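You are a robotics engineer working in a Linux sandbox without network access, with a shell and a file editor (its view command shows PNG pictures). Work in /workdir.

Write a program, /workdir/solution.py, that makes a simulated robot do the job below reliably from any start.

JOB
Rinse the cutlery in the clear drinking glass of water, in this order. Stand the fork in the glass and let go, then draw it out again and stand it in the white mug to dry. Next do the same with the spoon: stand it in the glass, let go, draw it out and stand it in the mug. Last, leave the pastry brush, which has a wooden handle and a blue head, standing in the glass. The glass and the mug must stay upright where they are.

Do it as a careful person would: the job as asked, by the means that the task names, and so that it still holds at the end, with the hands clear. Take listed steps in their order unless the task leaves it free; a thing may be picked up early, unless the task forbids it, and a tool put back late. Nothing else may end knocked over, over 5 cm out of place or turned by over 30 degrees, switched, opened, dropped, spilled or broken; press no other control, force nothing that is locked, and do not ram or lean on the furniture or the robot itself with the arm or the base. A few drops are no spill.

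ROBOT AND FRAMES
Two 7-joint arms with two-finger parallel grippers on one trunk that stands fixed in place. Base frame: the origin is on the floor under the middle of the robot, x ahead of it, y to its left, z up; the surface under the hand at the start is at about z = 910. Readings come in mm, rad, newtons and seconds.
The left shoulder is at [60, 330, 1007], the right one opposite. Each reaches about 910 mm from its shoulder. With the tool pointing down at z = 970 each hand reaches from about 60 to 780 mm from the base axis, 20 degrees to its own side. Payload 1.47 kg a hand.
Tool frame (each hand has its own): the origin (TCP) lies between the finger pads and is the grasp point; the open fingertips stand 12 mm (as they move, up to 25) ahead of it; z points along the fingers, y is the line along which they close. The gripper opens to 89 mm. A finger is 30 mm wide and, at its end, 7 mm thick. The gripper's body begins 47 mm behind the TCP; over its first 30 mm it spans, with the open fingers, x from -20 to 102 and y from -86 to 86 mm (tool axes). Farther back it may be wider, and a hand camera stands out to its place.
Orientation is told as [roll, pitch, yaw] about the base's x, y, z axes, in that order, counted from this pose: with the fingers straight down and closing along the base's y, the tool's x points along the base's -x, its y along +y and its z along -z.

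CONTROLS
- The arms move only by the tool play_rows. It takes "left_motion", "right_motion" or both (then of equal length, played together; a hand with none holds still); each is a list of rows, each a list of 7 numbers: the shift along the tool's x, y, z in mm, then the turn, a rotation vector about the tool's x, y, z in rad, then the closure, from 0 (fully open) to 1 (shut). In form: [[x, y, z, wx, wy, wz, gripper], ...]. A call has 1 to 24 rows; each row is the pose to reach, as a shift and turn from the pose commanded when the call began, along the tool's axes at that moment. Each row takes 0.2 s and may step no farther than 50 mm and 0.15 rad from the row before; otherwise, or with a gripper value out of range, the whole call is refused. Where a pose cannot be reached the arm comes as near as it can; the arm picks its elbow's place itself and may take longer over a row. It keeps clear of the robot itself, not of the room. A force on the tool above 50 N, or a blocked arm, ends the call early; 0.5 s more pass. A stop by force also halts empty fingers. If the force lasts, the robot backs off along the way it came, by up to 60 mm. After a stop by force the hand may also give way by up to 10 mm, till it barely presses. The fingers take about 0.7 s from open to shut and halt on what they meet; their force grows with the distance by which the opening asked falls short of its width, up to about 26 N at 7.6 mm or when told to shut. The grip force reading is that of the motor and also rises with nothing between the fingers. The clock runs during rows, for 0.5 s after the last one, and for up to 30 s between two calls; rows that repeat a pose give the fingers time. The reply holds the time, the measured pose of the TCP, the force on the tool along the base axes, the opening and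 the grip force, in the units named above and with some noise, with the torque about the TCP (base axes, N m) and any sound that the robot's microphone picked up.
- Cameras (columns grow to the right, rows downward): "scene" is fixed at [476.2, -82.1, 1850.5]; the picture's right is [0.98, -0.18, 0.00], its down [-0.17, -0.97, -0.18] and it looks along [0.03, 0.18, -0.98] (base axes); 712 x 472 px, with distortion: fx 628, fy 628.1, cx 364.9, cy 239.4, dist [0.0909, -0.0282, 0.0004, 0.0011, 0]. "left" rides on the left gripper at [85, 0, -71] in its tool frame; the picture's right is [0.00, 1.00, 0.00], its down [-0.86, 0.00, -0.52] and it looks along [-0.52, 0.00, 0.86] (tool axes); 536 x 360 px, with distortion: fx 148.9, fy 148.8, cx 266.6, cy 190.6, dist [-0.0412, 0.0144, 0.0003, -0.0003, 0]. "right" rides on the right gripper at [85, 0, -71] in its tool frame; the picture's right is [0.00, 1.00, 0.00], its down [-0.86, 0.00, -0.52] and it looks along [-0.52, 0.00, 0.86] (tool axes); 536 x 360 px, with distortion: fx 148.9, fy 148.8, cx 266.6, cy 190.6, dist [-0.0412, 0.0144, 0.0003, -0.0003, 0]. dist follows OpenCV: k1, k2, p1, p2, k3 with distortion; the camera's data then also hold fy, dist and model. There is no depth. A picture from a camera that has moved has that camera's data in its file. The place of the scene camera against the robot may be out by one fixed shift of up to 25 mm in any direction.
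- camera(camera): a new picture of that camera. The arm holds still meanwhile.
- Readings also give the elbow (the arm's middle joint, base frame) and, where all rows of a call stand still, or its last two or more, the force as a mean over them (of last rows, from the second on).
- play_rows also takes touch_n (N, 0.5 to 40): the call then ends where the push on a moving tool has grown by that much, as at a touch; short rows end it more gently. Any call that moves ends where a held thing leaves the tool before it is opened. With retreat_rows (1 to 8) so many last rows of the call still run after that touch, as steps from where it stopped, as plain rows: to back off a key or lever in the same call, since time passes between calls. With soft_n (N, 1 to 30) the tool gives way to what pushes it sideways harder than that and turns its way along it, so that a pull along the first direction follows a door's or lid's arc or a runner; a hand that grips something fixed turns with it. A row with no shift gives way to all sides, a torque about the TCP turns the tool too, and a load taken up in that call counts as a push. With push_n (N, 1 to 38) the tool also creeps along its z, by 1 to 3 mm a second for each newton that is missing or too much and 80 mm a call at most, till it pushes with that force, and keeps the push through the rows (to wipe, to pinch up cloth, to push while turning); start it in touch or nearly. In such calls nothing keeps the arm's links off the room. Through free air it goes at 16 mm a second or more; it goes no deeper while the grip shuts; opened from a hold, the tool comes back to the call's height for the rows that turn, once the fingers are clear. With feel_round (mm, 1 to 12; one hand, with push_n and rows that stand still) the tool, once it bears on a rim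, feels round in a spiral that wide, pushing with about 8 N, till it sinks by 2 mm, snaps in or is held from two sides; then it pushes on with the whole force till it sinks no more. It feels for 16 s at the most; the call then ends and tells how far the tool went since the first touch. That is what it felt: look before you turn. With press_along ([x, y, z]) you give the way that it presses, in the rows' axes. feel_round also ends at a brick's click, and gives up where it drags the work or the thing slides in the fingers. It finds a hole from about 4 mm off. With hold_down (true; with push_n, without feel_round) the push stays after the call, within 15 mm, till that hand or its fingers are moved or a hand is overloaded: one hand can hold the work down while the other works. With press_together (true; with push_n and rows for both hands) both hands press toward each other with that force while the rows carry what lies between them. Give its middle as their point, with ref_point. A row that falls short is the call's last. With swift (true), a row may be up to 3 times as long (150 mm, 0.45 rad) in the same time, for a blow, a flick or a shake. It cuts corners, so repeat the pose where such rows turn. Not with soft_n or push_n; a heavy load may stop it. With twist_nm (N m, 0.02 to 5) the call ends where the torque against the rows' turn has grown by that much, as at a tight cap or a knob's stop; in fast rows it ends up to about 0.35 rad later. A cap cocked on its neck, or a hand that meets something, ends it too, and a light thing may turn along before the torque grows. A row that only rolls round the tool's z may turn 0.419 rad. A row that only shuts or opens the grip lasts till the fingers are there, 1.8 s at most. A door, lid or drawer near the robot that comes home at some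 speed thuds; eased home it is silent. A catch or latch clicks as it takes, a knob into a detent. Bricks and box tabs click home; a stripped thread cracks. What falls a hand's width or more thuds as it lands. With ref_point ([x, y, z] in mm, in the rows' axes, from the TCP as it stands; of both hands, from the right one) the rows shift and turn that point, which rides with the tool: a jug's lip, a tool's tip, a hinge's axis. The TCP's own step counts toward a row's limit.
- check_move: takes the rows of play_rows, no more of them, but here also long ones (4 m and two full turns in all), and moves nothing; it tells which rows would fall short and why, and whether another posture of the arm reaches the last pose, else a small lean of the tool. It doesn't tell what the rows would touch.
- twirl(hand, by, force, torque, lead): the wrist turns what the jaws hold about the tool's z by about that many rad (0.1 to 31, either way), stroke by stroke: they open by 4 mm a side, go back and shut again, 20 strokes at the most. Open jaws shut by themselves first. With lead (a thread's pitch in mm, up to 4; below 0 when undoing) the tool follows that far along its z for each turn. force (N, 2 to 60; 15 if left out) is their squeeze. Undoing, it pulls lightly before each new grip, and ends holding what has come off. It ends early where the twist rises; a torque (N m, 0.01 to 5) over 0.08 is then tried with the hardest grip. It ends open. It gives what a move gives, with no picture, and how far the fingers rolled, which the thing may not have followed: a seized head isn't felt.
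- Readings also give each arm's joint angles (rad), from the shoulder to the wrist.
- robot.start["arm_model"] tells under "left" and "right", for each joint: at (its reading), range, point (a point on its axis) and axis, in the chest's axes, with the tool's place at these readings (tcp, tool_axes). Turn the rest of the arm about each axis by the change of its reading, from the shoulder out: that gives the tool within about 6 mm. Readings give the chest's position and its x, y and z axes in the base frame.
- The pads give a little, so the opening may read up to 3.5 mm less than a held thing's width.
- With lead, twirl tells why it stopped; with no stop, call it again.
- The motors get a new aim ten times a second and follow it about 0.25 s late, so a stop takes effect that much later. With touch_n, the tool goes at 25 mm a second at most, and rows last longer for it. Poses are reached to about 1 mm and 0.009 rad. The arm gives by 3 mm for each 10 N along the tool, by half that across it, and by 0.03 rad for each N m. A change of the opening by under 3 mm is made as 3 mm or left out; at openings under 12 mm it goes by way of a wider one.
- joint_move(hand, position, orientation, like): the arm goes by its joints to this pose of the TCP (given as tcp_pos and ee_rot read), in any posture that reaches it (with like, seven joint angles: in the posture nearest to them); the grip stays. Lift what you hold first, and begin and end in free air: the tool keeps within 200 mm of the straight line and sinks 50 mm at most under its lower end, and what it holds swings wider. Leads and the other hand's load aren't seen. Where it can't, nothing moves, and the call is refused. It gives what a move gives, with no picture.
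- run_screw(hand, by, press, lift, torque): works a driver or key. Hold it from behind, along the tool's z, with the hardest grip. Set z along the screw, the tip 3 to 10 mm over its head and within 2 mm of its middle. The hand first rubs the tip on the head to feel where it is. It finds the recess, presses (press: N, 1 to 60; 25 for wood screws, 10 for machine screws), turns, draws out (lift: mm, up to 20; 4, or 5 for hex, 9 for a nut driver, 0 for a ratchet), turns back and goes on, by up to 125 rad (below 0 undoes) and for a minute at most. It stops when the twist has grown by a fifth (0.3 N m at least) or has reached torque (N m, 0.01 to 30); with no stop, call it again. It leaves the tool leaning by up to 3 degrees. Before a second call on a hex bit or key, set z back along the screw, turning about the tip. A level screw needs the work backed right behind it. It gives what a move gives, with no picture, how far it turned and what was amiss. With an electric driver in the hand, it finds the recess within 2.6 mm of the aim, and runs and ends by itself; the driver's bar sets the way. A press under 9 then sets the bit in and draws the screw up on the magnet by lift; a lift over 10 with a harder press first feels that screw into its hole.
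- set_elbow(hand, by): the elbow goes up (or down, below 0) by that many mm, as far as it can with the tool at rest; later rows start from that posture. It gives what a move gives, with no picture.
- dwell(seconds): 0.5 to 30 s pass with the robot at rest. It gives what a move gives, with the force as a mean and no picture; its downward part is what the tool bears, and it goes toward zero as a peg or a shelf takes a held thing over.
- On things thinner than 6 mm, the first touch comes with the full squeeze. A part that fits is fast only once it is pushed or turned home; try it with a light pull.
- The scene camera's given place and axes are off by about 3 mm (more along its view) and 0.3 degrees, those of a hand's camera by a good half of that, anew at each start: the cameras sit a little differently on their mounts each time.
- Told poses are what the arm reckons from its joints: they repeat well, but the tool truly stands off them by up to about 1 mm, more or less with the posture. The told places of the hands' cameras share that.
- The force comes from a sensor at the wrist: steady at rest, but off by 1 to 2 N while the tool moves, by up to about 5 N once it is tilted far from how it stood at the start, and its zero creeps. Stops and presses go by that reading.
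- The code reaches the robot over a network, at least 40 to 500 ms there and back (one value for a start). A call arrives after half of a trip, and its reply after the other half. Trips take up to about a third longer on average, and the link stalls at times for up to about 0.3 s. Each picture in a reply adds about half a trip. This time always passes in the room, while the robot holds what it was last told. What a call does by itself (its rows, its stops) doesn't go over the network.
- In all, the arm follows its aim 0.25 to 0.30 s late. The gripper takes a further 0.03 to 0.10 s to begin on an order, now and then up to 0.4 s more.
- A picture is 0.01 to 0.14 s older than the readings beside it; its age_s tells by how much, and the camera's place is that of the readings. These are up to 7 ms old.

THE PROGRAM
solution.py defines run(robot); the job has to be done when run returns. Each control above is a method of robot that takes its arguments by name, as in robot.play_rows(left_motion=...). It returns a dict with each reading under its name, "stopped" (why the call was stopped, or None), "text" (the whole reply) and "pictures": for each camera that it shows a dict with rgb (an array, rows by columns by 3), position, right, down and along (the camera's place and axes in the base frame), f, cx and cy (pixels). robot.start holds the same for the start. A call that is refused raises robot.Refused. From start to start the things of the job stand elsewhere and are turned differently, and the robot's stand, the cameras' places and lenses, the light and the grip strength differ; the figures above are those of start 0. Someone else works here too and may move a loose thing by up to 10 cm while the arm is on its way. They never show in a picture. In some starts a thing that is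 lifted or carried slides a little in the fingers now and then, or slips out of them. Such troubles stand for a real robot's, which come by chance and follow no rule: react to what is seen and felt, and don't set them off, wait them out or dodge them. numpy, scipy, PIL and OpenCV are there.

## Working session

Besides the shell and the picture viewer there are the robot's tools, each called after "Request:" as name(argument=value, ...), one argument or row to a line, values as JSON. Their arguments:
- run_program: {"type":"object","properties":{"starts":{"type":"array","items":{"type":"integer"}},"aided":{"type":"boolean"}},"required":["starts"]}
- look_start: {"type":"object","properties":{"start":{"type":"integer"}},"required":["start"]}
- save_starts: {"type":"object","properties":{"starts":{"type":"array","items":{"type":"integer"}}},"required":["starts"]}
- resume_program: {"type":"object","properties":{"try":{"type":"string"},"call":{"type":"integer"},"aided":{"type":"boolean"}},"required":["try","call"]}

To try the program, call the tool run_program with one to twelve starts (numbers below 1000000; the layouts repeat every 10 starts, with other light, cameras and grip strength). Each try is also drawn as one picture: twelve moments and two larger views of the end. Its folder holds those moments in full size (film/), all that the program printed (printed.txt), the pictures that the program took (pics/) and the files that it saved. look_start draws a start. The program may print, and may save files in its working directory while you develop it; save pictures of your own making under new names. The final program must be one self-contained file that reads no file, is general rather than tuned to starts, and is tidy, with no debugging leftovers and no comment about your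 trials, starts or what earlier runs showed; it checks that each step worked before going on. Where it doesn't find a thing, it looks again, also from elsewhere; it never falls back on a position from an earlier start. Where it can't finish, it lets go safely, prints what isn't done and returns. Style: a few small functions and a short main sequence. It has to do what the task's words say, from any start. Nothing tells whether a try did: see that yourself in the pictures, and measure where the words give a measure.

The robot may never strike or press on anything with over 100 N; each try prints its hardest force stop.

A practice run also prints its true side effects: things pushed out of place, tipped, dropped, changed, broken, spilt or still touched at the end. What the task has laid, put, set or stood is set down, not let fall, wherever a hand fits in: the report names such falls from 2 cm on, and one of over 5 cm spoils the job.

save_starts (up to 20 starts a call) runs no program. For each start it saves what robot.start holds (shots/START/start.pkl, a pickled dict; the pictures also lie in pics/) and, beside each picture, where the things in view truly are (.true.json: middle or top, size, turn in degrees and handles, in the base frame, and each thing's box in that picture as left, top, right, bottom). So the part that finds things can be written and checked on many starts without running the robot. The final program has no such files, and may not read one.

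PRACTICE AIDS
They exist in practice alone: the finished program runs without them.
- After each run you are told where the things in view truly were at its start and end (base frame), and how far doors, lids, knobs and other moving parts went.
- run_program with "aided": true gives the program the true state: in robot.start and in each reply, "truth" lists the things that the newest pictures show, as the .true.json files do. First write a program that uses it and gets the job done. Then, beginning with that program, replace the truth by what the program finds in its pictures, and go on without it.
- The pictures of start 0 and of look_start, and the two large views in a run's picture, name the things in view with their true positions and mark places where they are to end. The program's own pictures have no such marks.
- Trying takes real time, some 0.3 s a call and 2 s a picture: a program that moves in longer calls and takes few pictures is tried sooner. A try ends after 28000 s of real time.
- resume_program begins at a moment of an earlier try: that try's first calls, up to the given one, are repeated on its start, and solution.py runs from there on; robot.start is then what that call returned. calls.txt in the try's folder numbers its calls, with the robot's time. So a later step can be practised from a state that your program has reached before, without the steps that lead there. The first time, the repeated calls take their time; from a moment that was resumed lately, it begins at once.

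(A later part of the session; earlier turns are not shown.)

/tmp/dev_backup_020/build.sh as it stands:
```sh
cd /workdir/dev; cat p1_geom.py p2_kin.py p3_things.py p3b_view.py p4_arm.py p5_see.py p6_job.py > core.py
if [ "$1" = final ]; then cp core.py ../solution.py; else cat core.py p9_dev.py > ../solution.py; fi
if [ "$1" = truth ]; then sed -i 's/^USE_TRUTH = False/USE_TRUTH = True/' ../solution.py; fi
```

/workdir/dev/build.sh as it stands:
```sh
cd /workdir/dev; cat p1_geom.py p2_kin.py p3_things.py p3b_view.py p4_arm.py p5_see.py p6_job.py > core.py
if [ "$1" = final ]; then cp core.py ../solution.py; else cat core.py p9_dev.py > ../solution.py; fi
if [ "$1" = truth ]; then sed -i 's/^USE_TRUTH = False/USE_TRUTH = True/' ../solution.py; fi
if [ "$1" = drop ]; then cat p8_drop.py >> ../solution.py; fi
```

```bash
cd /workdir/dev; cat p3b_view.py p4_arm.py
```

```text
# ---------------------------------------------------------------- matching outlines in pictures

def slope_maps(slope, doubt=0.0):
    """Direction and sense of the edges that stand out from the grain and from the doubt."""
    power = (np.abs(slope) ** 2).mean(2)
    power += doubt + 20 * np.quantile(power, 0.3) + 1
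    edge, rise = (slope ** 2).mean(2) / power, slope.mean(2) / np.sqrt(power)
    return np.dstack([edge.real, edge.imag, rise.real, rise.imag])


class View:
    """A picture as maps: edge direction (2), brightness slope (2), warm colour, darkness, and being in sight."""

    def __init__(self, picture, arms):
        self.lens, self.clues, self.unseen = picture, (1, 1, 1, 1, 0), 0.25
        self.eye = np.array(picture["position"], float)
        self.frame = np.eye(4)
        self.frame[:3] = np.array([picture[axis] for axis in ("right", "down", "along")]) @ shift(*-self.eye)[:3]
        rgb = cv2.GaussianBlur(picture["rgb"].astype(np.float32), (0, 0), 0.7)
        self.grey = rgb.mean(2) + 8
        self.slope = cv2.Scharr(rgb, -1, 1, 0) + 1j * cv2.Scharr(rgb, -1, 0, 1)
        warm = np.log((rgb[..., 0] + 8) / (rgb[..., 2] + 8))
        warm = np.tanh((warm - np.median(warm)) / 0.4)
        around = cv2.medianBlur(np.uint8(rgb.mean(2)), 61) + 8.0
        dark = np.tanh(np.log(around / self.grey) / 0.25).clip(-0.3)
        maps = np.dstack([slope_maps(self.slope), warm, dark, np.ones_like(dark)])
        self.maps = {0: np.float32(maps * self.past(arms)[..., None])}

    def past(self, balls):
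        """Mask of the pixels that look past the balls."""
        row, column = np.indices(self.grey.shape)[:, 1::4, 1::4]
        rays = np.dstack([column - self.lens["cx"], row - self.lens["cy"], np.full(row.shape, self.lens["f"])])
        centres = place(self.frame, balls[:, :3])
        grazing = (centres ** 2).sum(1) - balls[:, 3] ** 2
        ahead = unit(rays) @ centres[grazing > 0].T
        return cv2.resize(np.float32((ahead < np.sqrt(grazing[grazing > 0])).all(2)), self.grey.shape[::-1])

    def since(self, before, pose=np.eye(4)):
        """What is new since a view from the same place, in a pose's frame; change takes the place of darkness."""
        gain = np.median(self.grey / before.grey)
        old = (np.abs(gain * before.slope) ** 2).mean(2)
        change = self.grey - gain * before.grey
        change = (change - cv2.medianBlur(np.uint8(np.clip(2 * change + 128.5, 0, 255)), 21) / 2 + 64) ** 2
        maps = self.maps[0].copy()
        maps[..., :4] = slope_maps(self.slope - gain * before.slope, old)
        maps[..., 5] = change / (change + old / 1000 + 20 * (np.median(change) + 1))
        maps[..., :6] *= maps[..., 6:]
        view = copy.copy(self)
        view.maps, view.clues, view.unseen = {0: maps}, (1, 0, 1, 0, 1), 0.05
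        view.frame, view.eye = self.frame @ pose, place(inverse(pose), self.eye[None])[0]
        return view

    def pixels(self, poses, points):
        """Where the points of each pose show, as column + 1j * row."""
        x, y, z = np.moveaxis(place(np.float32(self.frame @ poses), np.float32(points)), -1, 0)
        k1, k2, p1, p2, k3 = map(float, self.lens["dist"])
        f, fy, cx, cy = (float(self.lens[name]) for name in ("f", "fy", "cx", "cy"))
        x, y = (np.clip(v / np.maximum(z, 1), -3, 3) for v in (x, y))
        r = np.minimum(x * x + y * y, 6)
        bulge = 1 + r * (k1 + r * (k2 + r * k3)) + 2 * (p1 * y + p2 * x)
        return cx + f * (x * bulge + p2 * r) + 1j * (cy + fy * (y * bulge + p1 * r))

    def match(self, outline, poses, blur):
        """Summed evidence for the outline at each pose, blurred by so many mm, and the most that there could be."""
        depth = place(self.frame @ poses[len(poses) // 2], outline[:, :3])[:, 2].mean()
        blur = round(2 * blur * self.lens["f"] / max(depth, 100)) / 2
        if blur not in self.maps:
            self.maps[blur] = cv2.GaussianBlur(self.maps[0], (0, 0), blur)
        start, end = self.pixels(poses, outline[:, :3]), self.pixels(poses, outline[:, 3:6])
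        middle, length = np.complex64(start + end) / 2, np.abs(end - start) + 1e-6
        normal = 1j * (end - start) / length
        seen = cv2.remap(self.maps[blur], middle.real.copy(), middle.imag.copy(), cv2.INTER_LINEAR)
        clues = (seen[..., 0] * (normal ** 2).real + seen[..., 1] * (normal ** 2).imag,
                 seen[..., 2] * normal.real + seen[..., 3] * normal.imag, seen[..., 4], seen[..., 5], seen[..., 5])
        length, weights = np.minimum(length, 2.5), np.float32(outline[:, 6:])
        found = sum((length * clue) @ weight for clue, weight in zip(clues, weights.T))
        return found, (length * np.maximum(seen[..., 6], self.unseen) + 0.05) @ np.abs(weights).sum(1)


def grade(outline_from, views, poses, blur, stride=1):
    """For each pose, the share of the possible evidence that the views hold."""
    sums = 0
    for view in views:
        eye = place(inverse(poses[len(poses) // 2]), view.eye[None])[0]
        outline = outline_from(eye)[::stride] * np.r_[np.ones(6), view.clues]
        outline = outline[outline[:, 6:].any(1)]
        parts = np.array_split(poses, 1 + len(poses) // 4000)
        sums = sums + np.hstack([view.match(outline, part, blur) for part in parts])
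    return sums[0] / sums[1]


def search(outline_from, views, posed, spans, steps, pull=0.0, seeds=5):
    """Fits (grade, pose), best first, among posed(*values); the values keep within their spans, pulled toward zero."""
    def judge(values, blur, stride=1):
        far = (values / np.maximum(spans, steps)) ** 2
        doubt = pull * far.sum(1) / (far.sum(1) + 0.15) + (far > 1.5).any(1)
        return grade(outline_from, views, posed(*values.T), blur, stride) - doubt

    steps, random = np.array(steps, float), np.random.default_rng(0)
    grid = np.meshgrid(*(np.arange(-(span // step), span // step + 1) * step for span, step in zip(spans, steps)))
    grid = np.stack(grid, -1).reshape(-1, len(steps))
    coarse, fits = judge(grid, 3, 3), []
    for _ in range(seeds):
        best = grid[coarse.argmax()]
        coarse[(np.abs(grid - best) < 2.5 * steps).all(1)] = -9
        for size, blur in ((1, 2), (0.6, 1.2), (0.4, 0.7), (0.25, 0), (0.15, 0), (0.1, 0)):
            tries = best + size * steps * random.normal(size=(151, len(steps)))
            tries[75] = best
            fine = judge(tries, blur)
            best = tries[fine.argmax()]
        fits.append((fine.max(), posed(*best[:, None])[0]))
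    return sorted(fits, key=lambda fit: -fit[0])


# ---------------------------------------------------------------- keeping clear

FAR = 9000
NO_BALLS = np.zeros((0, 4))
ROOM = {"counter": ((230, -FAR, 0), (FAR, FAR, COUNTER)),
        "cupboards": ((520, -FAR, 1420), (FAR, FAR, FAR)),
        "cupboard light": ((600, -FAR, 1398), (FAR, FAR, FAR)),
        "tap": ((640, 370, 0), (FAR, FAR, 1270)),
        "kettle": ((570, -FAR, 0), (FAR, -175, 1160)),
        "side wall": ((-FAR, -FAR, 0), (FAR, -518, FAR)),
        "head": ((-FAR, -90, 0), (60, 90, FAR))}


def clearance(balls, vessels, others, touching=False):
    """Least gap of each posture to the room, vessels and other balls; touching lets slim parts meet the counter."""
    centres = np.float32(balls[..., :3])
    gaps = np.full(centres.shape[:-1], np.inf, np.float32)
    for name, (low, high) in ROOM.items():
        out = np.maximum(np.float32(low) - centres, centres - np.float32(high))
        away = np.linalg.norm(np.maximum(out, 0), axis=-1) + np.minimum(out.max(-1), 0)
        gaps = np.minimum(gaps, away + 50 * (balls[..., 3] < 24) if touching and name == "counter" else away)
    for vessel in vessels:
        side = np.linalg.norm(centres[..., :2] - vessel.centre, axis=-1) - vessel.radius
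        above = centres[..., 2] - vessel.rim
        away = np.hypot(np.maximum(side, 0), np.maximum(above, 0)) + np.minimum(np.maximum(side, above), 0)
        gaps = np.minimum(gaps, away)
    others = np.float32(others)
    squares = (centres ** 2).sum(-1)[..., None] + (others[:, :3] ** 2).sum(-1) - 2 * centres @ others[:, :3].T
    gaps = np.minimum(gaps, (np.sqrt(np.maximum(squares, 0)) - others[:, 3]).min(-1, initial=FAR))
    return (gaps - balls[..., 3]).min(-1)


# ---------------------------------------------------------------- one arm

JOINT_STEP = np.array([0.35, 0.28, 0.35, 0.35, 0.6, 0.5, 0.9])
CARRYING_SPACE = (460, -60, 0), (800, 130, 1080)


class Arm(Chain):
    """One arm with its hand and what that holds."""

    def __init__(self, cell, side):
        super().__init__(cell.state["arm_model"][side], cell.state["chest position"])
        self.cell, self.side, self.outward = cell, side, 1 if side == "left" else -1
        self.opening = 89.0   # as last asked for
        self.parked = False
        self.reached_in = False   # whether it has gone on from where it last travelled
        self.load = None      # the utensil in the fingers
        self.hold = None      # its pose in the tool frame
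        self.fumbles = 0      # setbacks since it was taken

    def read(self, name):
        return np.array(self.cell.state[f"{self.side}_{name}"], float)

    @property
    def q(self):
        return self.read("joint angles")

    @property
    def tcp(self):
        return shift(*self.read("tcp_pos")) @ turn("xyz", *np.degrees(self.read("ee_rot"))) @ TOOL_DOWN

    @property
    def other(self):
        return self.cell.right if self.side == "left" else self.cell.left

    def hand(self):
        return hand_balls(float(self.read("gripper_width")))

    def gripped(self):
        """The place along the utensil that lies between the pads."""
        return inverse(self.hold)[0, 3]

    def riding(self):
        """Balls that cover the hand and its load, in the tool frame."""
        return np.vstack([self.hand(), self.load.balls_at(self.hold)]) if self.load else self.hand()

    def body(self):
        """Balls that cover the arm as it stands, without its load."""
        hand = self.hand()
        return np.vstack([self.balls(self.q, NO_BALLS), np.c_[place(self.tcp, hand[:, :3]), hand[:, 3]]])

    def around(self):
        """Balls that cover the utensils and the other arm with its load."""
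        return np.vstack([self.cell.loose_balls(), self.other.balls(self.other.q, self.other.riding())])

    def rate(self, ways, at_tool, others, touching=False):
        """Cost of each way (a row of tool poses), infinite unless it can be followed clear of all; and its postures."""
        costs, chosen = np.full(len(ways), np.inf), np.zeros((len(ways), 3 * ways.shape[1] - 2, 7))
        for swivel in (0.0, 0.5, -0.5):
            postures, fine = self.follow(ways, swivel)
            slack = np.minimum(postures - self.low, self.high - postures).min((1, 2))
            usable = np.flatnonzero(fine & (slack > 0.12))
            q = postures[usable]
            room = clearance(self.balls(q, at_tool), self.cell.placed_vessels(), others, touching).min(1)
            tight = np.where(room < 3, np.inf, (shortfall(room, 30) / 10) ** 2) + 8 * shortfall(slack[usable], 0.45)
            straight = 10 * shortfall(q[..., 3].min(1), 0.8) + 10 * shortfall(np.abs(q[..., 5]).min(1), 0.3)
            motion = 2 * np.abs(np.diff(q, axis=1)).sum(1).max(1) + 0.4 * np.linalg.norm(q[:, 0] - self.q, axis=1)
            cost = tight + straight + motion + abs(swivel)
            better = cost < costs[usable]
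            costs[usable[better]], chosen[usable[better]] = cost[better], q[better]
        return costs, chosen

    def go(self, ways, dislike, at_tool, others, touching=False):
        """Travel to the start of the best way that can be reached; tells its number and postures."""
        costs, postures = self.rate(np.array(ways), at_tool, others, touching)
        costs += dislike + min(self.cell.setbacks, 3) * self.cell.random.random(len(costs))
        for _ in range(6):
            best = costs.argmin()
            if np.isinf(costs[best]):
                break
            if self.travel(postures[best, 0]):
                return best, postures[best]
            if self.other.load or self.other.parked:
                costs[np.abs(postures[:, 0] - postures[best, 0]).max(1) < 0.4] = np.inf
            else:
                self.other.park()
        raise Trouble(f"the {self.side} arm has no clear way")

    def park(self):
        if not self.parked:
            ways = [[aimed((310, self.outward * 330, 1190), -self.outward * heading, 25)] for heading in (30, 45)]
            self.go(ways, [0, 1], self.riding(), self.cell.loose_balls())
            self.parked = True

    def travel(self, goal):
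        """Go through free air to a posture; tells whether it got there."""
        self.reached_in = False
        for _ in range(3):
            corners = self.route(goal)
            if corners is None:
                return False
            if all(self.swing(q) for a, b in zip(corners, corners[1:])
                   for q in np.linspace(a, b, 2 + int(np.max(np.abs(b - a) / JOINT_STEP)))[1:]):
                return True
        return False

    def swing(self, q):
        """One short move by the joints; tells whether the arm took that posture."""
        pose = self.pose(q)
        angles = Rotation.from_matrix((pose @ TOOL_DOWN)[:3, :3]).as_euler("xyz")
        try:
            self.call("joint_move", hand=self.side, position=pose[:3, 3].tolist(), orientation=angles.tolist(),
                      like=q.tolist())
        except self.cell.robot.Refused:
            return False
        return np.linalg.norm(self.balls(self.q, NO_BALLS) - self.balls(q, NO_BALLS), axis=1).max() < 80

    def route(self, goal):
        """Corner postures of a clear joint path to the goal, or None."""
        others, riding, vessels = self.around(), self.riding(), self.cell.placed_vessels()
        ends = clearance(self.balls(np.array([self.q, goal]), riding), vessels, others)
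        if ends[1] < 3:
            return None
        ramp = 3 * np.arange(-1, 32)
        wanted = np.minimum(30, np.minimum(ends[0] + ramp, ends[1] + ramp[::-1]))

        def judge(corners):
            steps = np.linspace(corners[:, :-1], corners[:, 1:], 11, axis=2).reshape(len(corners), -1, 7)
            balls = self.balls(steps, riding)
            room = clearance(balls, vessels, others)
            lack = shortfall(room, wanted)
            cost = np.linalg.norm(np.diff(corners, axis=1), axis=2).sum(1) + lack.max(1) / 2 + lack.mean(1)
            if self.load:
                carried = balls[:, :, -6, :3]
                cost += np.linalg.norm(carried - np.clip(carried, *CARRYING_SPACE), axis=2).mean(1) / 15
            best = cost.argmin()
            return corners[best], lack[best].max(), room[best].min()

        corners, lack, room = judge(np.linspace(self.q, goal, 4)[None])
        if lack < 1 and (not self.load or np.abs(goal - self.q).max() < 0.5):
            return corners[[0, -1]]
        for rounds in range(20):
            variants = np.repeat(corners[None], 50, 0)
            variants[1:, 1:3] = np.clip(self.jostled(corners[1:3], 49), self.low + 0.15, self.high - 0.15)
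            corners, lack, room = judge(variants)
            if lack < 3 and rounds >= 3:
                break
        return corners if room >= min(8, ends.min() - 3) else None

    def jostled(self, postures, count):
        """Random variants of a pair of postures, some joints turned and the tool shifted."""
        random = self.cell.random

        def noise(size, spread):
            shared, own = random.normal(size=(count, 1, size)), random.normal(size=(count, 2, size))
            return spread * random.random((count, 1, 1)) ** 2 * (shared + 0.7 * own)

        q = (postures + noise(7, 0.5)).reshape(-1, 7)
        goals = self.pose(q)
        goals[:, :3, 3] = (self.pose(postures)[:, :3, 3] + noise(3, 120)).reshape(-1, 3)
        return self.solve(goals, q, 3)[0].reshape(count, 2, 7)

    def move(self, *poses, step=15.0, touch=None):
        """Go straight through the poses; with touch (N), tell whether it met something."""
        self.reached_in, path = True, [self.tcp]
        for pose in poses:
            start = path[-1]
            length, angle = gap(start, pose)
            count = int(max(length, 150 * angle) / step) + 1
            path += [between(start, pose, (k + 1) / count) for k in range(count)]
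        for k in range(1, len(path), 24):
            steps = inverse(self.tcp) @ np.array(path[k:k + 24])
            if self.rows(np.c_[steps[:, :3, 3], rotation_vector(steps)], **({"touch_n": touch} if touch else {})):
                return True
        if gap(self.tcp, path[-1])[0] > 6:
            raise Trouble(f"the {self.side} arm fell short")
        return False

    def grip(self, opening):
        """Ask for an opening; tells the one that the fingers reach."""
        self.opening = opening
        self.rows(np.zeros((3, 6)))
        return float(self.read("gripper_width"))

    def rows(self, steps, **options):
        closure = np.full(len(steps), 1 - self.opening / 89)
        return self.call("play_rows", **{f"{self.side}_motion": np.c_[steps, closure].tolist()}, **options)

    def call(self, control, **arguments):
        """Run a control; tells whether it ended at a touch."""
        self.cell.state = getattr(self.cell.robot, control)(**arguments)
        self.parked = False
        if self.load and self.read("gripper_width") < 0.8:
            raise Trouble(f"the {self.lose().name} slipped out")
        stopped = self.cell.state["stopped"] or ""
        touched = "as much as was asked" in stopped
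        if stopped and not touched and "left the tool" not in stopped:
            raise Trouble(stopped)
        return touched

    def take(self, utensil, pose):
        """Shut the fingers on the utensil, which stands at that pose and which they centre."""
        hold = inverse(self.tcp) @ pose
        if not 1.5 < self.grip(0) < utensil.width(inverse(hold)[0, 3]) + 10:
            raise Trouble(f"the {self.side} hand missed the {utensil.name}")
        self.hold = shift(hold[0, 3], 0, hold[2, 3]) @ climb(hold[:3, 0]) @ turn("X", 0 if hold[1, 1] > 0 else 180)
        self.load, self.fumbles = utensil, 0
        utensil.pose, utensil.vessel, utensil.fell, utensil.sought, utensil.ruled_out = None, None, False, 0, []

    def let_go(self, opening):
        utensil, self.load = self.load, None
        self.grip(opening)
        return utensil

    def lose(self):
        """Note that the utensil has fallen, perhaps into the vessel under its head."""
        utensil, self.load = self.load, None
        pose = self.tcp @ self.hold
        utensil.lost = utensil.fell = utensil.tumbled = True
        for vessel in self.cell.placed_vessels():
            if np.linalg.norm(place(pose, utensil.spine)[-8, :2] - vessel.centre) < 45:
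                set_standing(utensil, vessel, *stance(pose))
        return utensil
```

```bash
cd /workdir/dev; cat p5_see.py
```

```text
# ---------------------------------------------------------------- finding things

OUTLOOKS = (("scene", None), ("scene", None), ("left", (720, 80)), ("right", (470, -30)),
            ("scene", None), ("left", (470, 160)), ("right", (700, -70)))
WORK_MIDDLE, WORK_SPAN, NEAR_SPAN = (580, 0), 300, 125
HAND_CAMERA = shift(85, 0, -71)


class Cell:
    """The robot and what it knows of the things around it."""

    def __init__(self, robot):
        self.robot, self.state = robot, robot.start
        self.random, self.setbacks, self.first_view = np.random.default_rng(0), 0, None
        self.arms = self.left, self.right = Arm(self, "left"), Arm(self, "right")
        self.utensils = self.fork, self.spoon, self.brush = make_utensils()
        self.vessels = self.glass, self.mug = make_vessels()

    def placed_vessels(self):
        return [vessel for vessel in self.vessels if vessel.pose is not None]

    def standing_in(self, vessel):
        return [utensil for utensil in self.utensils if utensil.vessel is vessel]

    def lying_beside(self, utensil):
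        return [other for other in self.standing_in(None) if other.pose is not None and other is not utensil]

    def loose_balls(self, *but):
        placed = [utensil for utensil in self.utensils if utensil.pose is not None and utensil not in but]
        return np.vstack([utensil.balls_at(utensil.pose) for utensil in placed] + [NO_BALLS])

    def note(self, thing, pose):
        """Note where a thing is on the counter; what stands in it goes with it."""
        thing.pose, thing.lost, thing.vessel = pose, False, None
        for utensil in self.standing_in(thing):
            set_standing(utensil, thing, *stance(utensil.pose))

    def look(self, camera):
        """A new view, with the arms masked out."""
        picture = self.robot.camera(camera=camera)["pictures"][camera]
        return View(picture, np.vstack([arm.body() for arm in self.arms]))

    def look_with_both(self, arm):
        """Views from the hand that watches and from the hand that works."""
        return [self.look(arm.other.side), self.look(arm.side)]


def fits_on_counter(thing, views, centre, span, seeds):
    """Fits (grade, pose), best first; a thing that has fallen may lie on any of its sides."""
    fits = []
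    for number, side in enumerate(thing.sides if thing.tumbled else thing.sides[:1]):
        def posed(x, y, heading):
            return shifts(centre[0] + x, centre[1] + y, COUNTER) @ turns("Z", heading) @ side

        found = search(thing.outline, views, posed, (span, span, thing.half_turn), (7, 7, 6), seeds=seeds)
        fits += [(mark - 0.02 * (number > 0), pose) for mark, pose in found]
    return sorted(fits, key=lambda fit: -fit[0])


def trust(thing, mark, pose):
    """A fit's grade, raised where the thing is expected and lowered where it cannot well be."""
    spot = pose[:2, 3]
    if not thing.lost and np.linalg.norm(spot - thing.centre) < 30 and apart(stance(pose)[0], thing) < 20:
        return mark * (1.3 if thing.tumbled else 1.15)
    refuted = any(np.linalg.norm(spot - other) < 30 for other in thing.ruled_out)
    taken = clearance(np.array([[*spot, COUNTER + 10, 0]]), [], NO_BALLS) < 0
    return mark * (0.8 if refuted or taken else 1)


def outdone(thing, mark, pose, rival, views):
    """Whether what a fit has found is rather the rival; what has fallen is not taken for a rival that is elsewhere."""
    centre, span = (rival.centre, 28) if thing.tumbled and rival.pose is not None else (pose[:2, 3], 50)
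    rival_mark, rival_pose = fits_on_counter(rival, views, centre, span, 3)[0]
    return rival_mark > mark and overlap(thing, pose, rival, rival_pose) > 0.45


def find(cell, thing, views, span):
    """Look for a thing on the counter within a span of where it was; tells whether it was found."""
    rivals = [other for other in (cell.vessels if thing in cell.vessels else cell.utensils) if other is not thing]
    fits = fits_on_counter(thing, views, WORK_MIDDLE if span == WORK_SPAN else thing.centre, span, 3 + span // 25)
    for fit in sorted(fits, key=lambda fit: -trust(thing, *fit)):
        if trust(thing, *fit) < thing.sure:
            break
        if not any(outdone(thing, *fit, rival, views) for rival in rivals):
            cell.note(thing, fit[1])
            return True
    return False


def rule_out(thing, why):
    """End the step; the thing is to be sought anew."""
    thing.lost = True
    thing.ruled_out.append(thing.centre)
    raise Trouble(f"the {thing.name} is {why}")


def refind(cell, vessel, views):
    """Look again for a vessel, widely in the first view and closely in all; tells how far it is from where it was."""
    was, found = vessel.centre, find(cell, vessel, views[:1], NEAR_SPAN)
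    centres, weights = [], []
    for view in views:
        mark, pose = fits_on_counter(vessel, [view], vessel.centre, 7, 1)[0]
        if mark > 0.42:
            ray = view.eye - (*vessel.centre, vessel.rim)
            centres.append(pose[:2, 3])
            weights.append((mark - 0.35) * (ray[2] / (ray @ ray)) ** 2)   # near and steep views are the exact ones
    if centres:
        cell.note(vessel, shift(*np.average(centres, 0, weights), COUNTER))
    elif not found:
        rule_out(vessel, "not where it was")
    return np.linalg.norm(vessel.centre - was)


def set_standing(utensil, vessel, heading, face):
    utensil.vessel = vessel
    utensil.pose = shift(*vessel.centre) @ turn("Z", heading) @ resting(utensil, vessel, face)


def fit_standing(utensil, vessel, views, heading, face, span):
    """Grade and heading of the best match for the handle over the vessel's rim."""
    rest = resting(utensil, vessel, face)
    foot = rest @ shift(*utensil.spine[-1])

    def posed(swing, tilt):
        return shift(*vessel.centre) @ turns("Z", heading + swing) @ foot @ turns("Y", tilt) @ inverse(foot) @ rest

    mark, pose = search(utensil.handle_outline, views, posed, (span, 4), (3, 2), pull=0.02)[0]
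    return mark, stance(pose)[0]


def likely_holds(arm):
    """The hold as last known, or rolled if the opening tells so; after a fall also upside down."""
    utensil, hold = arm.load, arm.hold
    by_its_faces = arm.read("gripper_width") < 1.3 * utensil.thickness + 1.5
    utensil.tumbled |= by_its_faces
    rolls = (-90, 90) if by_its_faces != (abs(hold[1, 1]) < 0.7) else (0, 180) if utensil.tumbled else (0,)
    return [(hold @ utensil.rolled(arm.gripped(), degrees), 0.04 * (degrees == 180)) for degrees in rolls]


def see_hold(arm, views):
    """Correct the pose of the held utensil, which may have slid or swivelled; the views are in the tool frame."""
    utensil, fits = arm.load, []
    for hold, doubt in likely_holds(arm):
        pads = climb(hold[:3, 0])

        def posed(along, across, swivel):
            return pads @ shifts(along, 0, across) @ turns("Y", swivel) @ inverse(pads) @ hold

        mark, fitted = search(utensil.outline, views, posed, (65, 24, 60), (5, 4, 2), pull=0.06)[0]
        fits.append((mark - doubt, fitted))
    mark, hold = max(fits, key=lambda fit: fit[0])
    slid = np.linalg.norm(place(hold, utensil.spine) - place(arm.hold, utensil.spine), axis=1).max()
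    if mark < np.interp(slid, (10, 25), (0.2, 0.31)):
        raise Trouble(f"the {utensil.name} does not show well in the {arm.side} hand")
    arm.hold = hold
    if slid > 25:
        raise Trouble(f"the {utensil.name} has slid in the {arm.side} hand")


def lookout(target, heading, distance, rise):
    """Tool pose whose camera sees the target, clear of its own fingers, from that far and that many degrees above."""
    return aimed(target, heading, 90 - rise) @ shift(z=-distance) @ turn("Y", 15) @ inverse(HAND_CAMERA)


def outlook(cell, camera, spot, distance=400, rises=(55, 70)):
    """A view of the counter from the scene camera, or from a free hand over a spot."""
    if spot is not None and getattr(cell, camera).load:
        camera = getattr(cell, camera).other.side
    for arm in cell.arms:
        if arm.side != camera and not arm.load:
            arm.park()
    if spot is not None:
        arm = getattr(cell, camera)
        headings, rises = np.transpose(list(itertools.product(range(-45, 91, 15), rises)))
        ways = [[lookout((*spot, COUNTER + 40), -arm.outward * heading, distance, rise)]
                for heading, rise in zip(headings, rises)]
        arm.go(ways, abs(headings - 45) / 30, arm.hand(), arm.around())
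    return cell.look(camera)


def seek(cell, thing):
    """Look for a thing on the counter from one outlook after the other; what has fallen shows as a change."""
    for _ in OUTLOOKS:
        camera, spot = OUTLOOKS[thing.sought % len(OUTLOOKS)]
        thing.sought += 1
        view = outlook(cell, camera, spot)
        if camera == "scene":
            cell.first_view = cell.first_view or view
            if thing.tumbled and find(cell, thing, [view, view.since(cell.first_view)], WORK_SPAN):
                return
        if find(cell, thing, [view], WORK_SPAN):
            return
    raise Trouble(f"the {thing.name} is not to be seen")


def see_standing(cell, utensil):
    """Look from two sides for the way that the utensil leans in its vessel; tells whether it clearly shows there."""
    vessel, (heading, face) = utensil.vessel, stance(utensil.pose)
    views = [outlook(cell, arm.side, vessel.centre, 330, (40, 50)) for arm in cell.arms]
    attempt(cell, refind, cell, vessel, views)
    for view in views:
        view.clues = (1, 0, 1, 0, 0)
    mark, heading = fit_standing(utensil, vessel, views, heading, face, 180)
    if any(apart(heading, other) < 25 for other in cell.standing_in(vessel) if other is not utensil):
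        return False
    set_standing(utensil, vessel, heading, face)
    return mark > 0.38


def hidden(eyes, points, balls):
    """For each eye, the share of the points that the balls hide."""
    rays, centres = points[:, None] - eyes[:, None, None], balls[:, :3] - eyes[:, None, None]
    share = np.clip((rays * centres).sum(-1) / (rays ** 2).sum(-1), 0, 1)
    return (np.linalg.norm(share[..., None] * rays - centres, axis=-1) < balls[:, 3]).any(2).mean(1)


def show(arm, pose, postures, target):
    """Have the other hand look from the side while this one carries its utensil to a pose; tells the view."""
    cell, helper = arm.cell, arm.other
    stands = np.array(list(itertools.product(range(-130, 131, 10), (185, 225, 275, 340), (12, 24, 36, 48))))
    tools = np.array([lookout(target, *stand) for stand in stands])
    eyes, points = (tools @ HAND_CAMERA)[:, :3, 3], place(pose @ arm.hold, arm.load.spine[::5])
    along, _, across = (unit(eyes - points.mean(0)) @ (pose @ climb(arm.hold[:3, 0]))[:3, :3]).T
    dislike = (abs(stands[:, 1] - 200) / 50 + abs(stands[:, 2] - 30) / 20
               + 20 * along ** 4 + 16 * (abs(across) - 0.35) ** 2 + 10 * across ** 8
               + 12 * hidden(eyes, points, arm.balls(postures[3], arm.hand())))
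    busy = arm.balls(postures[::3], np.vstack([hand_balls(45), arm.load.balls_at(arm.hold)])).reshape(-1, 4)
    helper.go(tools[:, None], dislike, helper.hand(), np.vstack([cell.loose_balls(), busy]))
    before, start = cell.look(helper.side), arm.tcp
    arm.move(pose)
    view = cell.look(helper.side)
    see_hold(arm, [view.since(before, arm.tcp), before.since(view, start)])
    return view
```

```bash
cd /workdir/dev; cat p6_job.py
```

```text
# ---------------------------------------------------------------- from and to the counter

def grip_on_counter(spot, heading, pitch, roll, camera):
    """Tool pose with the fingertips on the counter, astride a spot of a utensil with that heading."""
    grip = shift(*spot) @ turn("Z", heading) @ turn("YXZ", pitch, roll, camera) @ TOOL_DOWN @ shift(z=-17)
    tips = place(grip, np.array([(x, y, 25.0) for x in (-15, 15) for y in (-20, 20)]))
    return shift(z=COUNTER - tips[:, 2].min()) @ grip


def crowding(grip, opening, others):
    """How badly the fingertips would meet other utensils."""
    tips = place(grip, np.array([(x, side * (opening / 2 + 4), 20) for x in (-11, 0, 11) for side in (-1, 1)]))
    room = (np.linalg.norm(tips[:, None, :2] - others[:, :2], axis=2) - others[:, 3]).min(initial=FAR)
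    return shortfall(room, 14) ** 2 / 8


def picking_ways(cell, utensil):
    """Ways down to grips on a lying utensil and up again, how little each is liked, and the opening for each."""
    ways, dislike, openings = [], [], []
    others, neck = cell.loose_balls(utensil), utensil.neck
    for along, pitch, roll, camera in itertools.product(
            (neck, neck - 12, neck + 10, -40, -60, -80, 48, 60, 75), (0, -10, 10, -20, 20), (0, -8, 8), (0, 180)):
        spot, widths = place(utensil.pose, utensil.at(along)[None])[0], utensil.width(along + np.array([-10, 0, 10]))
        grip = grip_on_counter(spot, stance(utensil.pose)[0], pitch, roll, camera)
        tight, opening = min((crowding(grip, widths.max() + spare, others) + 2 * (spare < 26), widths.max() + spare)
                             for spare in (26, 16))
        bite = spot[2] - COUNTER + 30 * np.sin(np.radians(min(pitch, 0)))
        unsafe = 2 * shortfall(bite, 4) + shortfall(5, np.ptp(widths))   # too low to pinch, or wedge-shaped
        ways.append([shift(z=25) @ grip @ shift(z=-95), shift(z=25) @ grip, grip, shift(z=95) @ grip])
        dislike.append(abs(along - neck) / 6 + (pitch / 12) ** 2 + abs(roll) / 5 + tight + unsafe)
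        openings.append(opening)
    return np.array(ways), dislike, openings


def approach(arm, utensil):
    """Go over the best grip for the utensil; tells its number."""
    cell = arm.cell
    ways, dislike, openings = picking_ways(cell, utensil)
    standing = cell.loose_balls(utensil, *cell.lying_beside(utensil))
    return arm.go(ways, dislike, hand_balls(openings[0]), standing, True)[0]


def aim_at(arm, utensil):
    """Approach and look till the utensil lies as the grip was planned; tells the way down and up, and the opening."""
    cell = arm.cell
    for _ in range(5):
        best = approach(arm, utensil)
        planned, was_dislike, _ = picking_ways(cell, utensil)
        view = cell.look(arm.side)
        for thing in (*cell.vessels, *cell.lying_beside(utensil)):
            find(cell, thing, [view], 28)
        if not find(cell, utensil, [view], NEAR_SPAN):
            rule_out(utensil, "not where it was")
        ways, dislike, openings = picking_ways(cell, utensil)
        if np.less(gap(planned[best, 2], ways[best, 2]), (10, 0.1)).all() and dislike[best] < was_dislike[best] + 4:
            break
    return ways[best, 1:], openings[best]


def pick(cell, utensil):
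    """Take the utensil by its neck if that is free, with the right hand if that reaches it."""
    for arm in (cell.right, cell.left):
        arm.other.park()
        arm.grip(utensil.width(utensil.neck) + 26)
        if attempt(cell, approach, arm, utensil):
            break
    else:
        rule_out(utensil, "out of reach")
    (near, grip, lifted), opening = aim_at(arm, utensil)
    arm.grip(opening)
    if (arm.move(near, shift(z=10) @ grip, step=5, touch=6)
            or not arm.move(shift(z=-6) @ grip, step=0.8, touch=3) or arm.tcp[2, 3] > grip[2, 3] + 7):
        raise Trouble(f"the fingers did not come down on the counter beside the {utensil.name}")
    arm.take(utensil, utensil.pose)
    arm.move(lifted)


def lay_down(arm):
    """Set the held utensil down on a free part of the counter."""
    cell, riding = arm.cell, arm.riding()
    ways, dislike = [], []
    for x, y, heading, slope, face in itertools.product(
            (450, 510), (-40, 30, 100), range(0, 360, 45), (0, 20, 40), (0, 180)):
        tool = shift(x, y) @ turn("ZYX", heading, slope, face) @ inverse(arm.hold)
        tool = shift(z=COUNTER - (place(tool, riding[:, :3])[:, 2] - riding[:, 3]).min()) @ tool
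        ways.append([shift(z=100) @ tool, tool, shift(z=20) @ tool @ shift(z=-70)])
        dislike.append(((tool @ arm.hold)[2, 3] - COUNTER) / 4 + slope / 4 + face / 40)
    arm.other.park()
    _, down, away = ways[arm.go(ways, dislike, riding, cell.loose_balls(), True)[0]]
    arm.move(shift(z=-30) @ down, step=3, touch=8)
    pose = arm.tcp @ arm.hold
    utensil = arm.let_go(36)
    utensil.pose, utensil.tumbled = shift(*pose[:2, 3], COUNTER) @ turn("Z", stance(pose)[0]), True
    arm.move(away)


# ---------------------------------------------------------------- from hand to hand

def handle_grip(utensil, face, slant=35):
    """Tool pose, in the utensil's frame, that takes the end of the handle from behind and below."""
    return shift(*utensil.at(utensil.along[0] + 19)) @ turn("XYZ", face, 90 - slant, 180) @ shift(z=-4)


def taking_way(grip):
    return [grip @ shift(z=-75), grip, shift(z=40) @ grip]


def offer(giver, taker):
    """Hold the utensil out, handle up, and have the taker look at it; tells the grip that the taker is to have."""
    cell, utensil = giver.cell, giver.load
    giver.hold = likely_holds(giver)[0][0]
    rolls = [(0, 0), (180, 180)] if abs(giver.hold[1, 1]) > 0.7 else itertools.product((90, 270), (0, 180))
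    offers = []
    for x, y, z, heading, slope, (roll, face) in itertools.product(
            (440, 490, 540), (-20, 40, 100), (1030, 1070, 1120, 1170), (-60, -80, -100), (40, 55, 15), rolls):
        pose = shift(x, y, z) @ turn("ZYX", heading, slope, roll)
        tool = pose @ inverse(giver.hold)
        dislike = (abs(x - 490) / 40 + abs(y - 40) / 60 + (z - 1030) / 50
                   + 4 * (slope < 30) + 12 * max(tool[2, 2] + 0.2, 0))
        offers.append((dislike, [tool @ shift(z=-65), tool], taking_way(pose @ handle_grip(utensil, face))))
    dislike, giving, taking = map(np.array, zip(*sorted(offers, key=lambda offer: offer[0])[:250]))
    dislike += taker.rate(taking, hand_balls(45), cell.loose_balls())[0]
    best, postures = giver.go(giving, dislike, giver.riding(), cell.loose_balls())
    taker.grip(45)
    show(giver, giving[best, 1], postures, place(giving[best, 1] @ giver.hold, utensil.spine)[25])
    return taking[best, 1]


def hand_over(giver, taker):
    """Pass the utensil on; the giver lets go only when the taker has it."""
    cell, utensil = giver.cell, giver.load
    planned = offer(giver, taker)
    pose, slants = giver.tcp @ giver.hold, np.array([35, 27, 43])
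    face = min((0, 180), key=lambda face: gap(pose @ handle_grip(utensil, face), planned)[1])
    taking = [taking_way(pose @ handle_grip(utensil, face, slant)) for slant in slants]
    others = np.vstack([cell.loose_balls(), giver.body()])
    _, grip, lifted = taking[taker.go([way[:2] for way in taking], abs(slants - 35) / 2, hand_balls(45), others)[0]]
    taker.move(grip)
    taker.take(utensil, pose)
    giver.let_go(40)
    giver.move(giver.tcp @ shift(z=-65))
    taker.move(lifted)


# ---------------------------------------------------------------- into and out of a vessel

LEANS = np.array([15, 21, 27])


def standing_ways(arm, vessel, paths):
    """Tool ways for paths of the utensil into the vessel, and away again."""
    tools = shift(*vessel.centre) @ paths @ inverse(arm.hold)
    return np.concatenate([tools, tools[..., -1:, :, :] @ shift(z=-70)], -3)


def heading_dislike(cell, utensil, vessel, heading, short):
    """The fork leaves room in the mug for the spoon; by the kettle, a far mug can be watched only from the front."""
    liked = -20 if vessel is cell.glass else -15 if utensil is cell.fork else -75
    taken = any(apart(heading, other) < 40 for other in cell.standing_in(vessel))
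    unwatched = vessel is cell.mug and vessel.centre[0] - short > 700 and abs(heading) < 65
    return abs(heading - liked) / 20 + short / 100 + 20 * taken + 8 * unwatched


def hover(arm, vessel):
    """Hold the utensil over the vessel, or short of it, and see both; tells the path in and the view."""
    cell, utensil = arm.cell, arm.load
    paths, dislike = [], []
    for lean, face in itertools.product(LEANS, (0, 180)):
        path = way_in(utensil, vessel, lean, face)
        camera_below = (path[1] @ inverse(arm.hold))[2, 0] < 0
        for heading, short in itertools.product(range(-120, 91, 10), (0, 130)):
            paths.append(turn("Z", heading) @ [shift(-short - 45) @ path[0], shift(-short) @ path[0], *path])
            dislike.append(abs(lean - 18) / 6 + 3 * camera_below
                           + heading_dislike(cell, utensil, vessel, heading, short))
    ways = standing_ways(arm, vessel, np.array(paths))
    best, postures = arm.go(ways, dislike, hand_balls(36), cell.loose_balls())
    own = cell.look(arm.side)
    head = place(ways[best, 1] @ arm.hold, utensil.spine)[-8]
    view = show(arm, ways[best, 1], postures, (*head[:2], vessel.rim + 60))
    check_place(cell, vessel, [view, own], 25)
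    return paths[best][2:], view


def check_place(cell, vessel, views, tolerance):
    if refind(cell, vessel, views) > tolerance:
        raise Trouble(f"the {vessel.name} stands elsewhere")


def lower(arm, vessel, path):
    """Take the utensil over the vessel and down till it touches the floor, which tells how far it sticks out."""
    cell, way = arm.cell, standing_ways(arm, vessel, path)
    if np.isinf(arm.rate(way[None], hand_balls(36), arm.around())[0][0]):
        raise Trouble(f"the way into the {vessel.name} is not clear")
    arm.move(way[0], step=10)
    check_place(cell, vessel, cell.look_with_both(arm), 12)
    over, down = standing_ways(arm, vessel, path)[:2]
    touched = arm.move(over, shift(z=18) @ down, step=5, touch=5) or arm.move(shift(z=-26) @ down, step=0.8, touch=2.5)
    rise = arm.tcp[2, 3] - down[2, 3]
    if not touched or rise > 30:
        raise Trouble(f"the {arm.load.name} did not come down on the floor of the {vessel.name}")
    check_place(cell, vessel, cell.look_with_both(arm), 10)
    arm.hold = arm.hold @ shift(x=rise / -path[1][2, 0])


def stand(arm, vessel):
    """Lower the utensil into the vessel, lean it to the rim, let go, and see whether it stands there."""
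    cell, utensil = arm.cell, arm.load
    path, before = hover(arm, vessel)
    lower(arm, vessel, path)
    down, rest = standing_ways(arm, vessel, path)[1:3]
    arm.move(shift(z=1.5) @ down, rest, step=6)
    utensil.lost = True
    release(arm, vessel)
    views = cell.look_with_both(arm)
    refind(cell, vessel, views)
    utensil.lost = fit_standing(utensil, vessel, [views[0].since(before)], *stance(utensil.pose), 20)[0] < 0.25


def release(arm, vessel):
    """Let go of a standing utensil and back away from it."""
    set_standing(arm.load, vessel, *stance(arm.tcp @ arm.hold))
    arm.let_go(36)
    arm.move(arm.tcp @ shift(z=-70))


def regrip(arm, utensil):
    """Take a standing utensil by its handle; tells the tool's way up and out of the vessel."""
    cell, vessel, pose = arm.cell, utensil.vessel, utensil.pose
    heading, face = stance(pose)
    grip = handle_grip(utensil, face)
    paths = [shift(*vessel.centre) @ turn("Z", heading) @ way_in(utensil, vessel, lean, face) @ grip for lean in LEANS]
    ways = [[pose @ grip @ shift(z=-70), pose @ grip, shift(z=8) @ down, over] for over, down, _ in paths]
    arm.other.park()
    _, grip, *out = ways[arm.go(ways, abs(LEANS - 20) / 6, hand_balls(45), cell.loose_balls(utensil))[0]]
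    arm.grip(45)
    arm.move(grip, step=12)
    utensil.lost = True
    arm.take(utensil, pose)
    utensil.lost = False
    return out


def draw_out(arm, utensil):
    arm.move(*regrip(arm, utensil), step=10)


def seek_in(cell, utensil):
    """Feel for a utensil that should stand in a vessel, then look and feel again; one that fell in is drawn out."""
    vessel = utensil.vessel
    utensil.sought += 1
    if utensil.sought > 2:
        utensil.vessel, utensil.sought = None, 0
    elif utensil.sought == 2 and see_standing(cell, utensil):
        utensil.lost = False
    elif utensil.fell:
        draw_out(cell.left, utensil)
    else:
        regrip(cell.left, utensil)
        release(cell.left, vessel)


# ---------------------------------------------------------------- the job

def withdraw(arm):
    """Get a hand out of close quarters after a step has gone wrong."""
    cell = arm.cell
    if arm.load:
        lack = COUNTER + 125 - place(arm.tcp @ arm.hold, arm.load.spine)[:, 2].min()
        carried = arm.load.balls_at(arm.tcp @ arm.hold)
        if lack > 10 and clearance(carried, cell.placed_vessels(), cell.loose_balls()) < 10:
            arm.move(shift(z=lack) @ arm.tcp, step=10)
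    elif arm.opening == 0 or arm.reached_in and clearance(arm.body()[11:], cell.placed_vessels(), arm.around()) < 15:
        arm.grip(max(arm.opening, 36))
        arm.move(arm.tcp @ shift(z=-75))


def next_step(cell, utensil, vessel):
    """Do the one step that brings the utensil nearer to the vessel from where it is now."""
    left, right = cell.arms
    missing = [thing for thing in (*cell.vessels, utensil) if thing.lost]
    if missing:
        (seek_in if missing[0].vessel else seek)(cell, missing[0])
    elif left.load and left.gripped() < -45 and left.fumbles < 5:
        stand(left, vessel)
    elif left.load or right.load and (right.gripped() < -28 or right.fumbles >= 4):
        lay_down(left if left.load else right)
    elif right.load:
        hand_over(right, left)
    elif utensil.vessel:
        draw_out(left, utensil)
    else:
        pick(cell, utensil)


def attempt(cell, step, *arguments):
    """Run a step; tells whether it worked."""
    try:
        step(*arguments)
    except (Trouble, cell.robot.Refused) as trouble:
        print(f"setback: {trouble}")
        return False
    return True


def bring(cell, utensil, vessel):
    """Step on, from whatever has happened, till the utensil is seen standing in the vessel; tells whether it is."""
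    cell.setbacks = 0
    while utensil.lost or utensil.vessel is not vessel:
        if cell.setbacks > 14:
            return False
        if not attempt(cell, next_step, cell, utensil, vessel):
            cell.setbacks += 1
            for arm in cell.arms:
                arm.fumbles += 1
                attempt(cell, withdraw, arm)
    return True


def clear_hands(cell):
    """Set down what is still held and take the hands out of the way."""
    for arm in (cell.right, cell.left):
        if arm.load:
            attempt(cell, lay_down, arm)
        attempt(cell, arm.park)


def run(robot):
    cell = Cell(robot)
    steps = [(cell.fork, cell.glass), (cell.fork, cell.mug),
             (cell.spoon, cell.glass), (cell.spoon, cell.mug),
             (cell.brush, cell.glass)]
    for thing in (*cell.vessels, *cell.utensils):
        attempt(cell, seek, cell, thing)
    while steps and bring(cell, *steps[0]):
        steps.pop(0)
    clear_hands(cell)
    for utensil, vessel in steps:
        print(f"not done: {utensil.name} into {vessel.name}")
```

```bash
cd /workdir/dev; sed -i 's/^CARRYING_SPACE = .*/CARRYING_SPACE = (490, -60, 0), (800, 110, 1020)/' p4_arm.py; sh build.sh; awk 'length>120' core.py; wc -l core.py; python -m pyflakes core.py 2>/dev/null; cat p9_dev.py; cat ev.py
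```

```text
1324 core.py


# ================= development wrapper: only logs =================
import pickle, time, traceback
LOG, TEXT, TRUTH, CTX = [], [], {}, {}
USE_TRUTH = False
def say(*a): TEXT.append(' '.join(str(x) for x in a))
def true_pose(o, near):
    c = [shift(*o['centre']) @ turn('ZYX', o['yaw'], s * t, r) @ shift(z=-o['size'][2] / 2) for s in (1, -1) for t, r in ((o['tilt'], 0), (180 - o['tilt'], 180))]
    return min(c, key=lambda p: gap(p, near)[1])
def truth_of(thing):
    if isinstance(thing, Vessel):
        n = {'glass': 'tumbler', 'mug': 'mug'}[thing.name]
        if n + '_top' in TRUTH: return np.array(TRUTH[n + '_top']['top'][:2])
        return np.array(TRUTH[n]['centre'][:2]) if n == 'tumbler' and n in TRUTH else None
    return TRUTH.get(thing.name)
def _look(cell, camera):
    r = cell.robot.camera(camera=camera)
    t = {o['name'] + ('_top' if 'top' in o else ''): o for o in r.get('truth', [])}
    TRUTH.update(t)
    arms = np.vstack([arm.body() for arm in cell.arms])
    v = View(r['pictures'][camera], arms); v.n = len(LOG)
    LOG.append(dict(camera=camera, picture=r['pictures'][camera], arms=arms, truth=dict(TRUTH), fresh=list(t), step=CTX.get('step'), calls=[]))
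    return v
Cell.look = _look
_since = View.since
def since(s, b, *a):
    v = _since(s, b, *a); v.before = b.n; return v
View.since = since
_search = search
def search(*a, **k):
    f = _search(*a, **k); CTX.setdefault('fits', []).append(f); return f
_find = find
def find(cell, thing, views, span):
    view = views[0]
    k = len(thing.sides) if thing.tumbled else 1
    CTX['fits'] = []; was, lost = thing.pose, thing.lost; t0 = time.process_time()
    ok = _find(cell, thing, views, span); tr = truth_of(thing); e = ''
    if tr is not None and ok:
        if isinstance(thing, Utensil) and thing.tumbled: say('    side', int(np.argmin([abs(s[2, 1:3] - thing.pose[2, 1:3]).sum() for s in thing.sides])), 'truth', tr['centre'], 'tilt', tr['tilt'], 'fresh', thing.name in LOG[view.n]['fresh'])
        e = (thing.centre - tr).round(0) if isinstance(thing, Vessel) else (((thing.centre - tr['centre'][:2]) @ thing.pose[:2, :2]).round(0), round((bearing(thing.pose[:3, 0]) - tr['yaw'] + 180) % 360 - 180))
    LOG[views[0].n]['calls'].append(('find', thing.name, [v.n for v in views], span, was, lost, thing.tumbled))
    say('    find', thing.name, [view.n], span, ok, 'grade %.2f' % max(f[0][0] for f in CTX['fits'][:k]), 'rivals', [round(float(f[0][0]), 2) for f in CTX['fits'][k:k + 4]], thing.centre.round(0) if ok else '', 'err', e, 'cpu %.1f' % (time.process_time() - t0))
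    return ok
_refind = refind
def refind(cell, vessel, views):
    r = _refind(cell, vessel, views); tr = truth_of(vessel)
    LOG[views[0].n]['calls'].append(('refind', vessel.name, [v.n for v in views], vessel.centre))
    say('    refind', vessel.name, [round(float(f[0][0]), 2) for f in CTX['fits'][-2:]], 'moved %.0f' % r, 'err', (vessel.centre - tr).round(0) if tr is not None else '')
    return r
_see_hold = see_hold
def see_hold(arm, views):
    CTX['fits'] = []; u, was, view = arm.load, arm.hold, views[0]
    LOG[view.n]['calls'].append(('hold', u.name, view.before, arm.side, arm.tcp, was))
    try: _see_hold(arm, views)
    finally:
        ends = u.spine[[5, -1]]; P = arm.tcp @ arm.hold; tr = truth_of(u); e = ''
        if tr:
            T = true_pose(tr, P); e = 'err %s prior err %s' % tuple(((place(X, ends) - place(T, ends)) @ T[:3, :3]).round(0).tolist() for X in (P, arm.tcp @ was))
        d = place(inverse(arm.hold), view.eye[None])[0]
        say('    hold', arm.side, u.name, view.n, 'grade', [round(float(f[0][0]), 2) for f in CTX['fits']], 'w', arm.read('gripper_width'), 'eye', d.round(0), 'change', ((place(arm.hold, ends) - place(was, ends)) @ was[:3, :3]).round(0)[:, [0, 2]].tolist(), e)
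_fit_standing = fit_standing
def fit_standing(u, vessel, views, heading, face, span):
    LOG[views[0].n]['calls'].append(('standing', u.name, getattr(views[0], 'before', None), vessel.name, vessel.centre, u.pose, span, [v.n for v in views]))
    r = _fit_standing(u, vessel, views, heading, face, span); tr = truth_of(u); e = ''
    if tr and u.pose is not None:
        T = true_pose(tr, u.pose); e = ((place(u.pose, u.spine[[5]]) - place(T, u.spine[[5]])) @ T[:3, :3]).round(0), round(stance(T)[0])
    say('    standing', u.name, views[0].n, span, 'grade %.2f' % r[0], 'heading %.0f -> %.0f' % (heading, r[1]), 'err', e)
    return r
def traced(f):
    def g(*a):
        cell = a[0] if isinstance(a[0], Cell) else a[0].cell; CTX['step'] = f.__name__
        say(f.__name__, [getattr(x, 'name', getattr(x, 'side', '')) for x in a], 'call', CTX['n'], 't %.0f' % cell.state['clock'])
        try: return f(*a)
        except Trouble as t:
            say('  TROUBLE', t, 'call', CTX['n']); raise
    return g
pick, lay_down, hand_over, stand, draw_out, seek, seek_in = map(traced, (pick, lay_down, hand_over, stand, draw_out, seek, seek_in))
_rate = Arm.rate
def rate(s, *a):
    r = _rate(s, *a); CTX['cost'] = r[0].copy(); return r
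Arm.rate = rate
_go = Arm.go
def go(s, ways, *a):
    t0, n0 = time.process_time(), CTX['n']; b, q = _go(s, ways, *a)
    say('    go', s.side, b, 'of', len(ways), np.array(ways)[b][0][:3, 3].round(0), 'q', q[0].round(1), 'calls', CTX['n'] - n0, 'cpu %.1f' % (time.process_time() - t0)); return b, q
Arm.go = go
_route = Arm.route
def route(s, goal):
    r = _route(s, goal)
    if r is None: say('    NO ROUTE', s.side)
    return r
Arm.route = route
_swing = Arm.swing
def swing(s, q):
    r = _swing(s, q)
    if not r: say('    SWING FAILED' if not r else '    SWING OFF', s.side, q.round(2), s.q.round(2))
    return r
Arm.swing = swing
_move = Arm.move
def move(s, *p, **k):
    r = _move(s, *p, **k)
    if r: say('    touch', s.side, k, 'left', (s.tcp[:3, 3] - p[-1][:3, 3]).round(1), s.read('force'))
    return r
Arm.move = move
_take = Arm.take
def take(s, u, pose):
    try: _take(s, u, pose)
    finally: say('    take', s.side, s.read('gripper_width'), s.read('force'), 'at %.0f' % inverse(inverse(s.tcp) @ pose)[0, 3])
Arm.take = take
class Counting:
    def __init__(s, robot): s.robot, s.start, s.Refused = robot, robot.start, robot.Refused
    def __getattr__(s, name):
        def f(**k):
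            CTX['n'] += 1
            try: return getattr(s.robot, name)(**k)
            except s.Refused as e: say('    REFUSED', str(e)[:300]); raise
        return f
_run = run
def run(robot):
    CTX['n'] = 0; np.set_printoptions(suppress=True)
    try: _run(Counting(robot))
    except Exception: print(traceback.format_exc())
    say('END calls', CTX['n'], 'cpu %.0f' % time.process_time())
    open('debug.txt', 'w').write('\n'.join(TEXT) + '\n')
    for l in LOG: l['picture'] = dict(l['picture'])
    pickle.dump(LOG, open('log.pkl', 'wb'))
# one line per injected drop: what followed
import glob,re,sys
for pat in sys.argv[1:]:
  for d in sorted(glob.glob('/workdir/runs/'+pat)):
    print('==',d.split('/')[-1],open(d+'/printed.txt').read().count('not done'),'not done',end='')
    side=None
    for l in open(d+'/debug.txt'):
        if l.startswith('DROP'): print('\n ',re.sub(r'\s+',' ',l[5:-4]),end=' ')
        elif m:=re.match(r'    side (\d) truth (.*?) tilt (\d+)',l): side='s%s/%s/z%d'%(m[1],m[3],eval(m[2])[2])
        elif m:=re.match(r'    find (fork|spoon|pastry brush) \[(\d+)\] (300|125) (\w+) grade ([\d.]+)(.*)',l):
            e=re.search(r'err \(array\(\[(.*?)\]\), (-?\d+)',l)
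            bad=e and (max(abs(float(x)) for x in e[1].split(','))>(30 if m[3]=='300' else 8) or abs(int(e[2]))>8)
            if m[4]=='False': print('miss#%s'%m[2],end=' ')
            elif bad: print('BAD#%s(%s,%s)'%(m[2],e[1].replace(' ','').replace('.',''),e[2]),end=' ')
            last=(side or '')+' g'+m[5]; side=None
        elif m:=re.match(r'    take right ([\d.]+).* at (-?\d+)',l): print('[%s take@%s w%s]'%(last,m[2],m[1]),end=' ')
        elif m:=re.match(r'    hold (\w+) .*? (\d+) grade (\[.*?\]).*? err (\[\[.*?\]\])',l):
            if max(abs(x) for r in eval(m[4]) for x in r)>14: print('HOLD#%s%s'%(m[2],m[3].replace(' ','')),end=' ')
        elif m:=re.match(r'  TROUBLE (.*) call',l):
            if 'slipped' not in m[1]: print('!'+re.sub(r'the |fork |spoon |pastry brush ','',m[1])[:28],end='; ')
        elif l.startswith(('lay_down','seek_in')): print(l.split()[0],end=' ')
    print()
```

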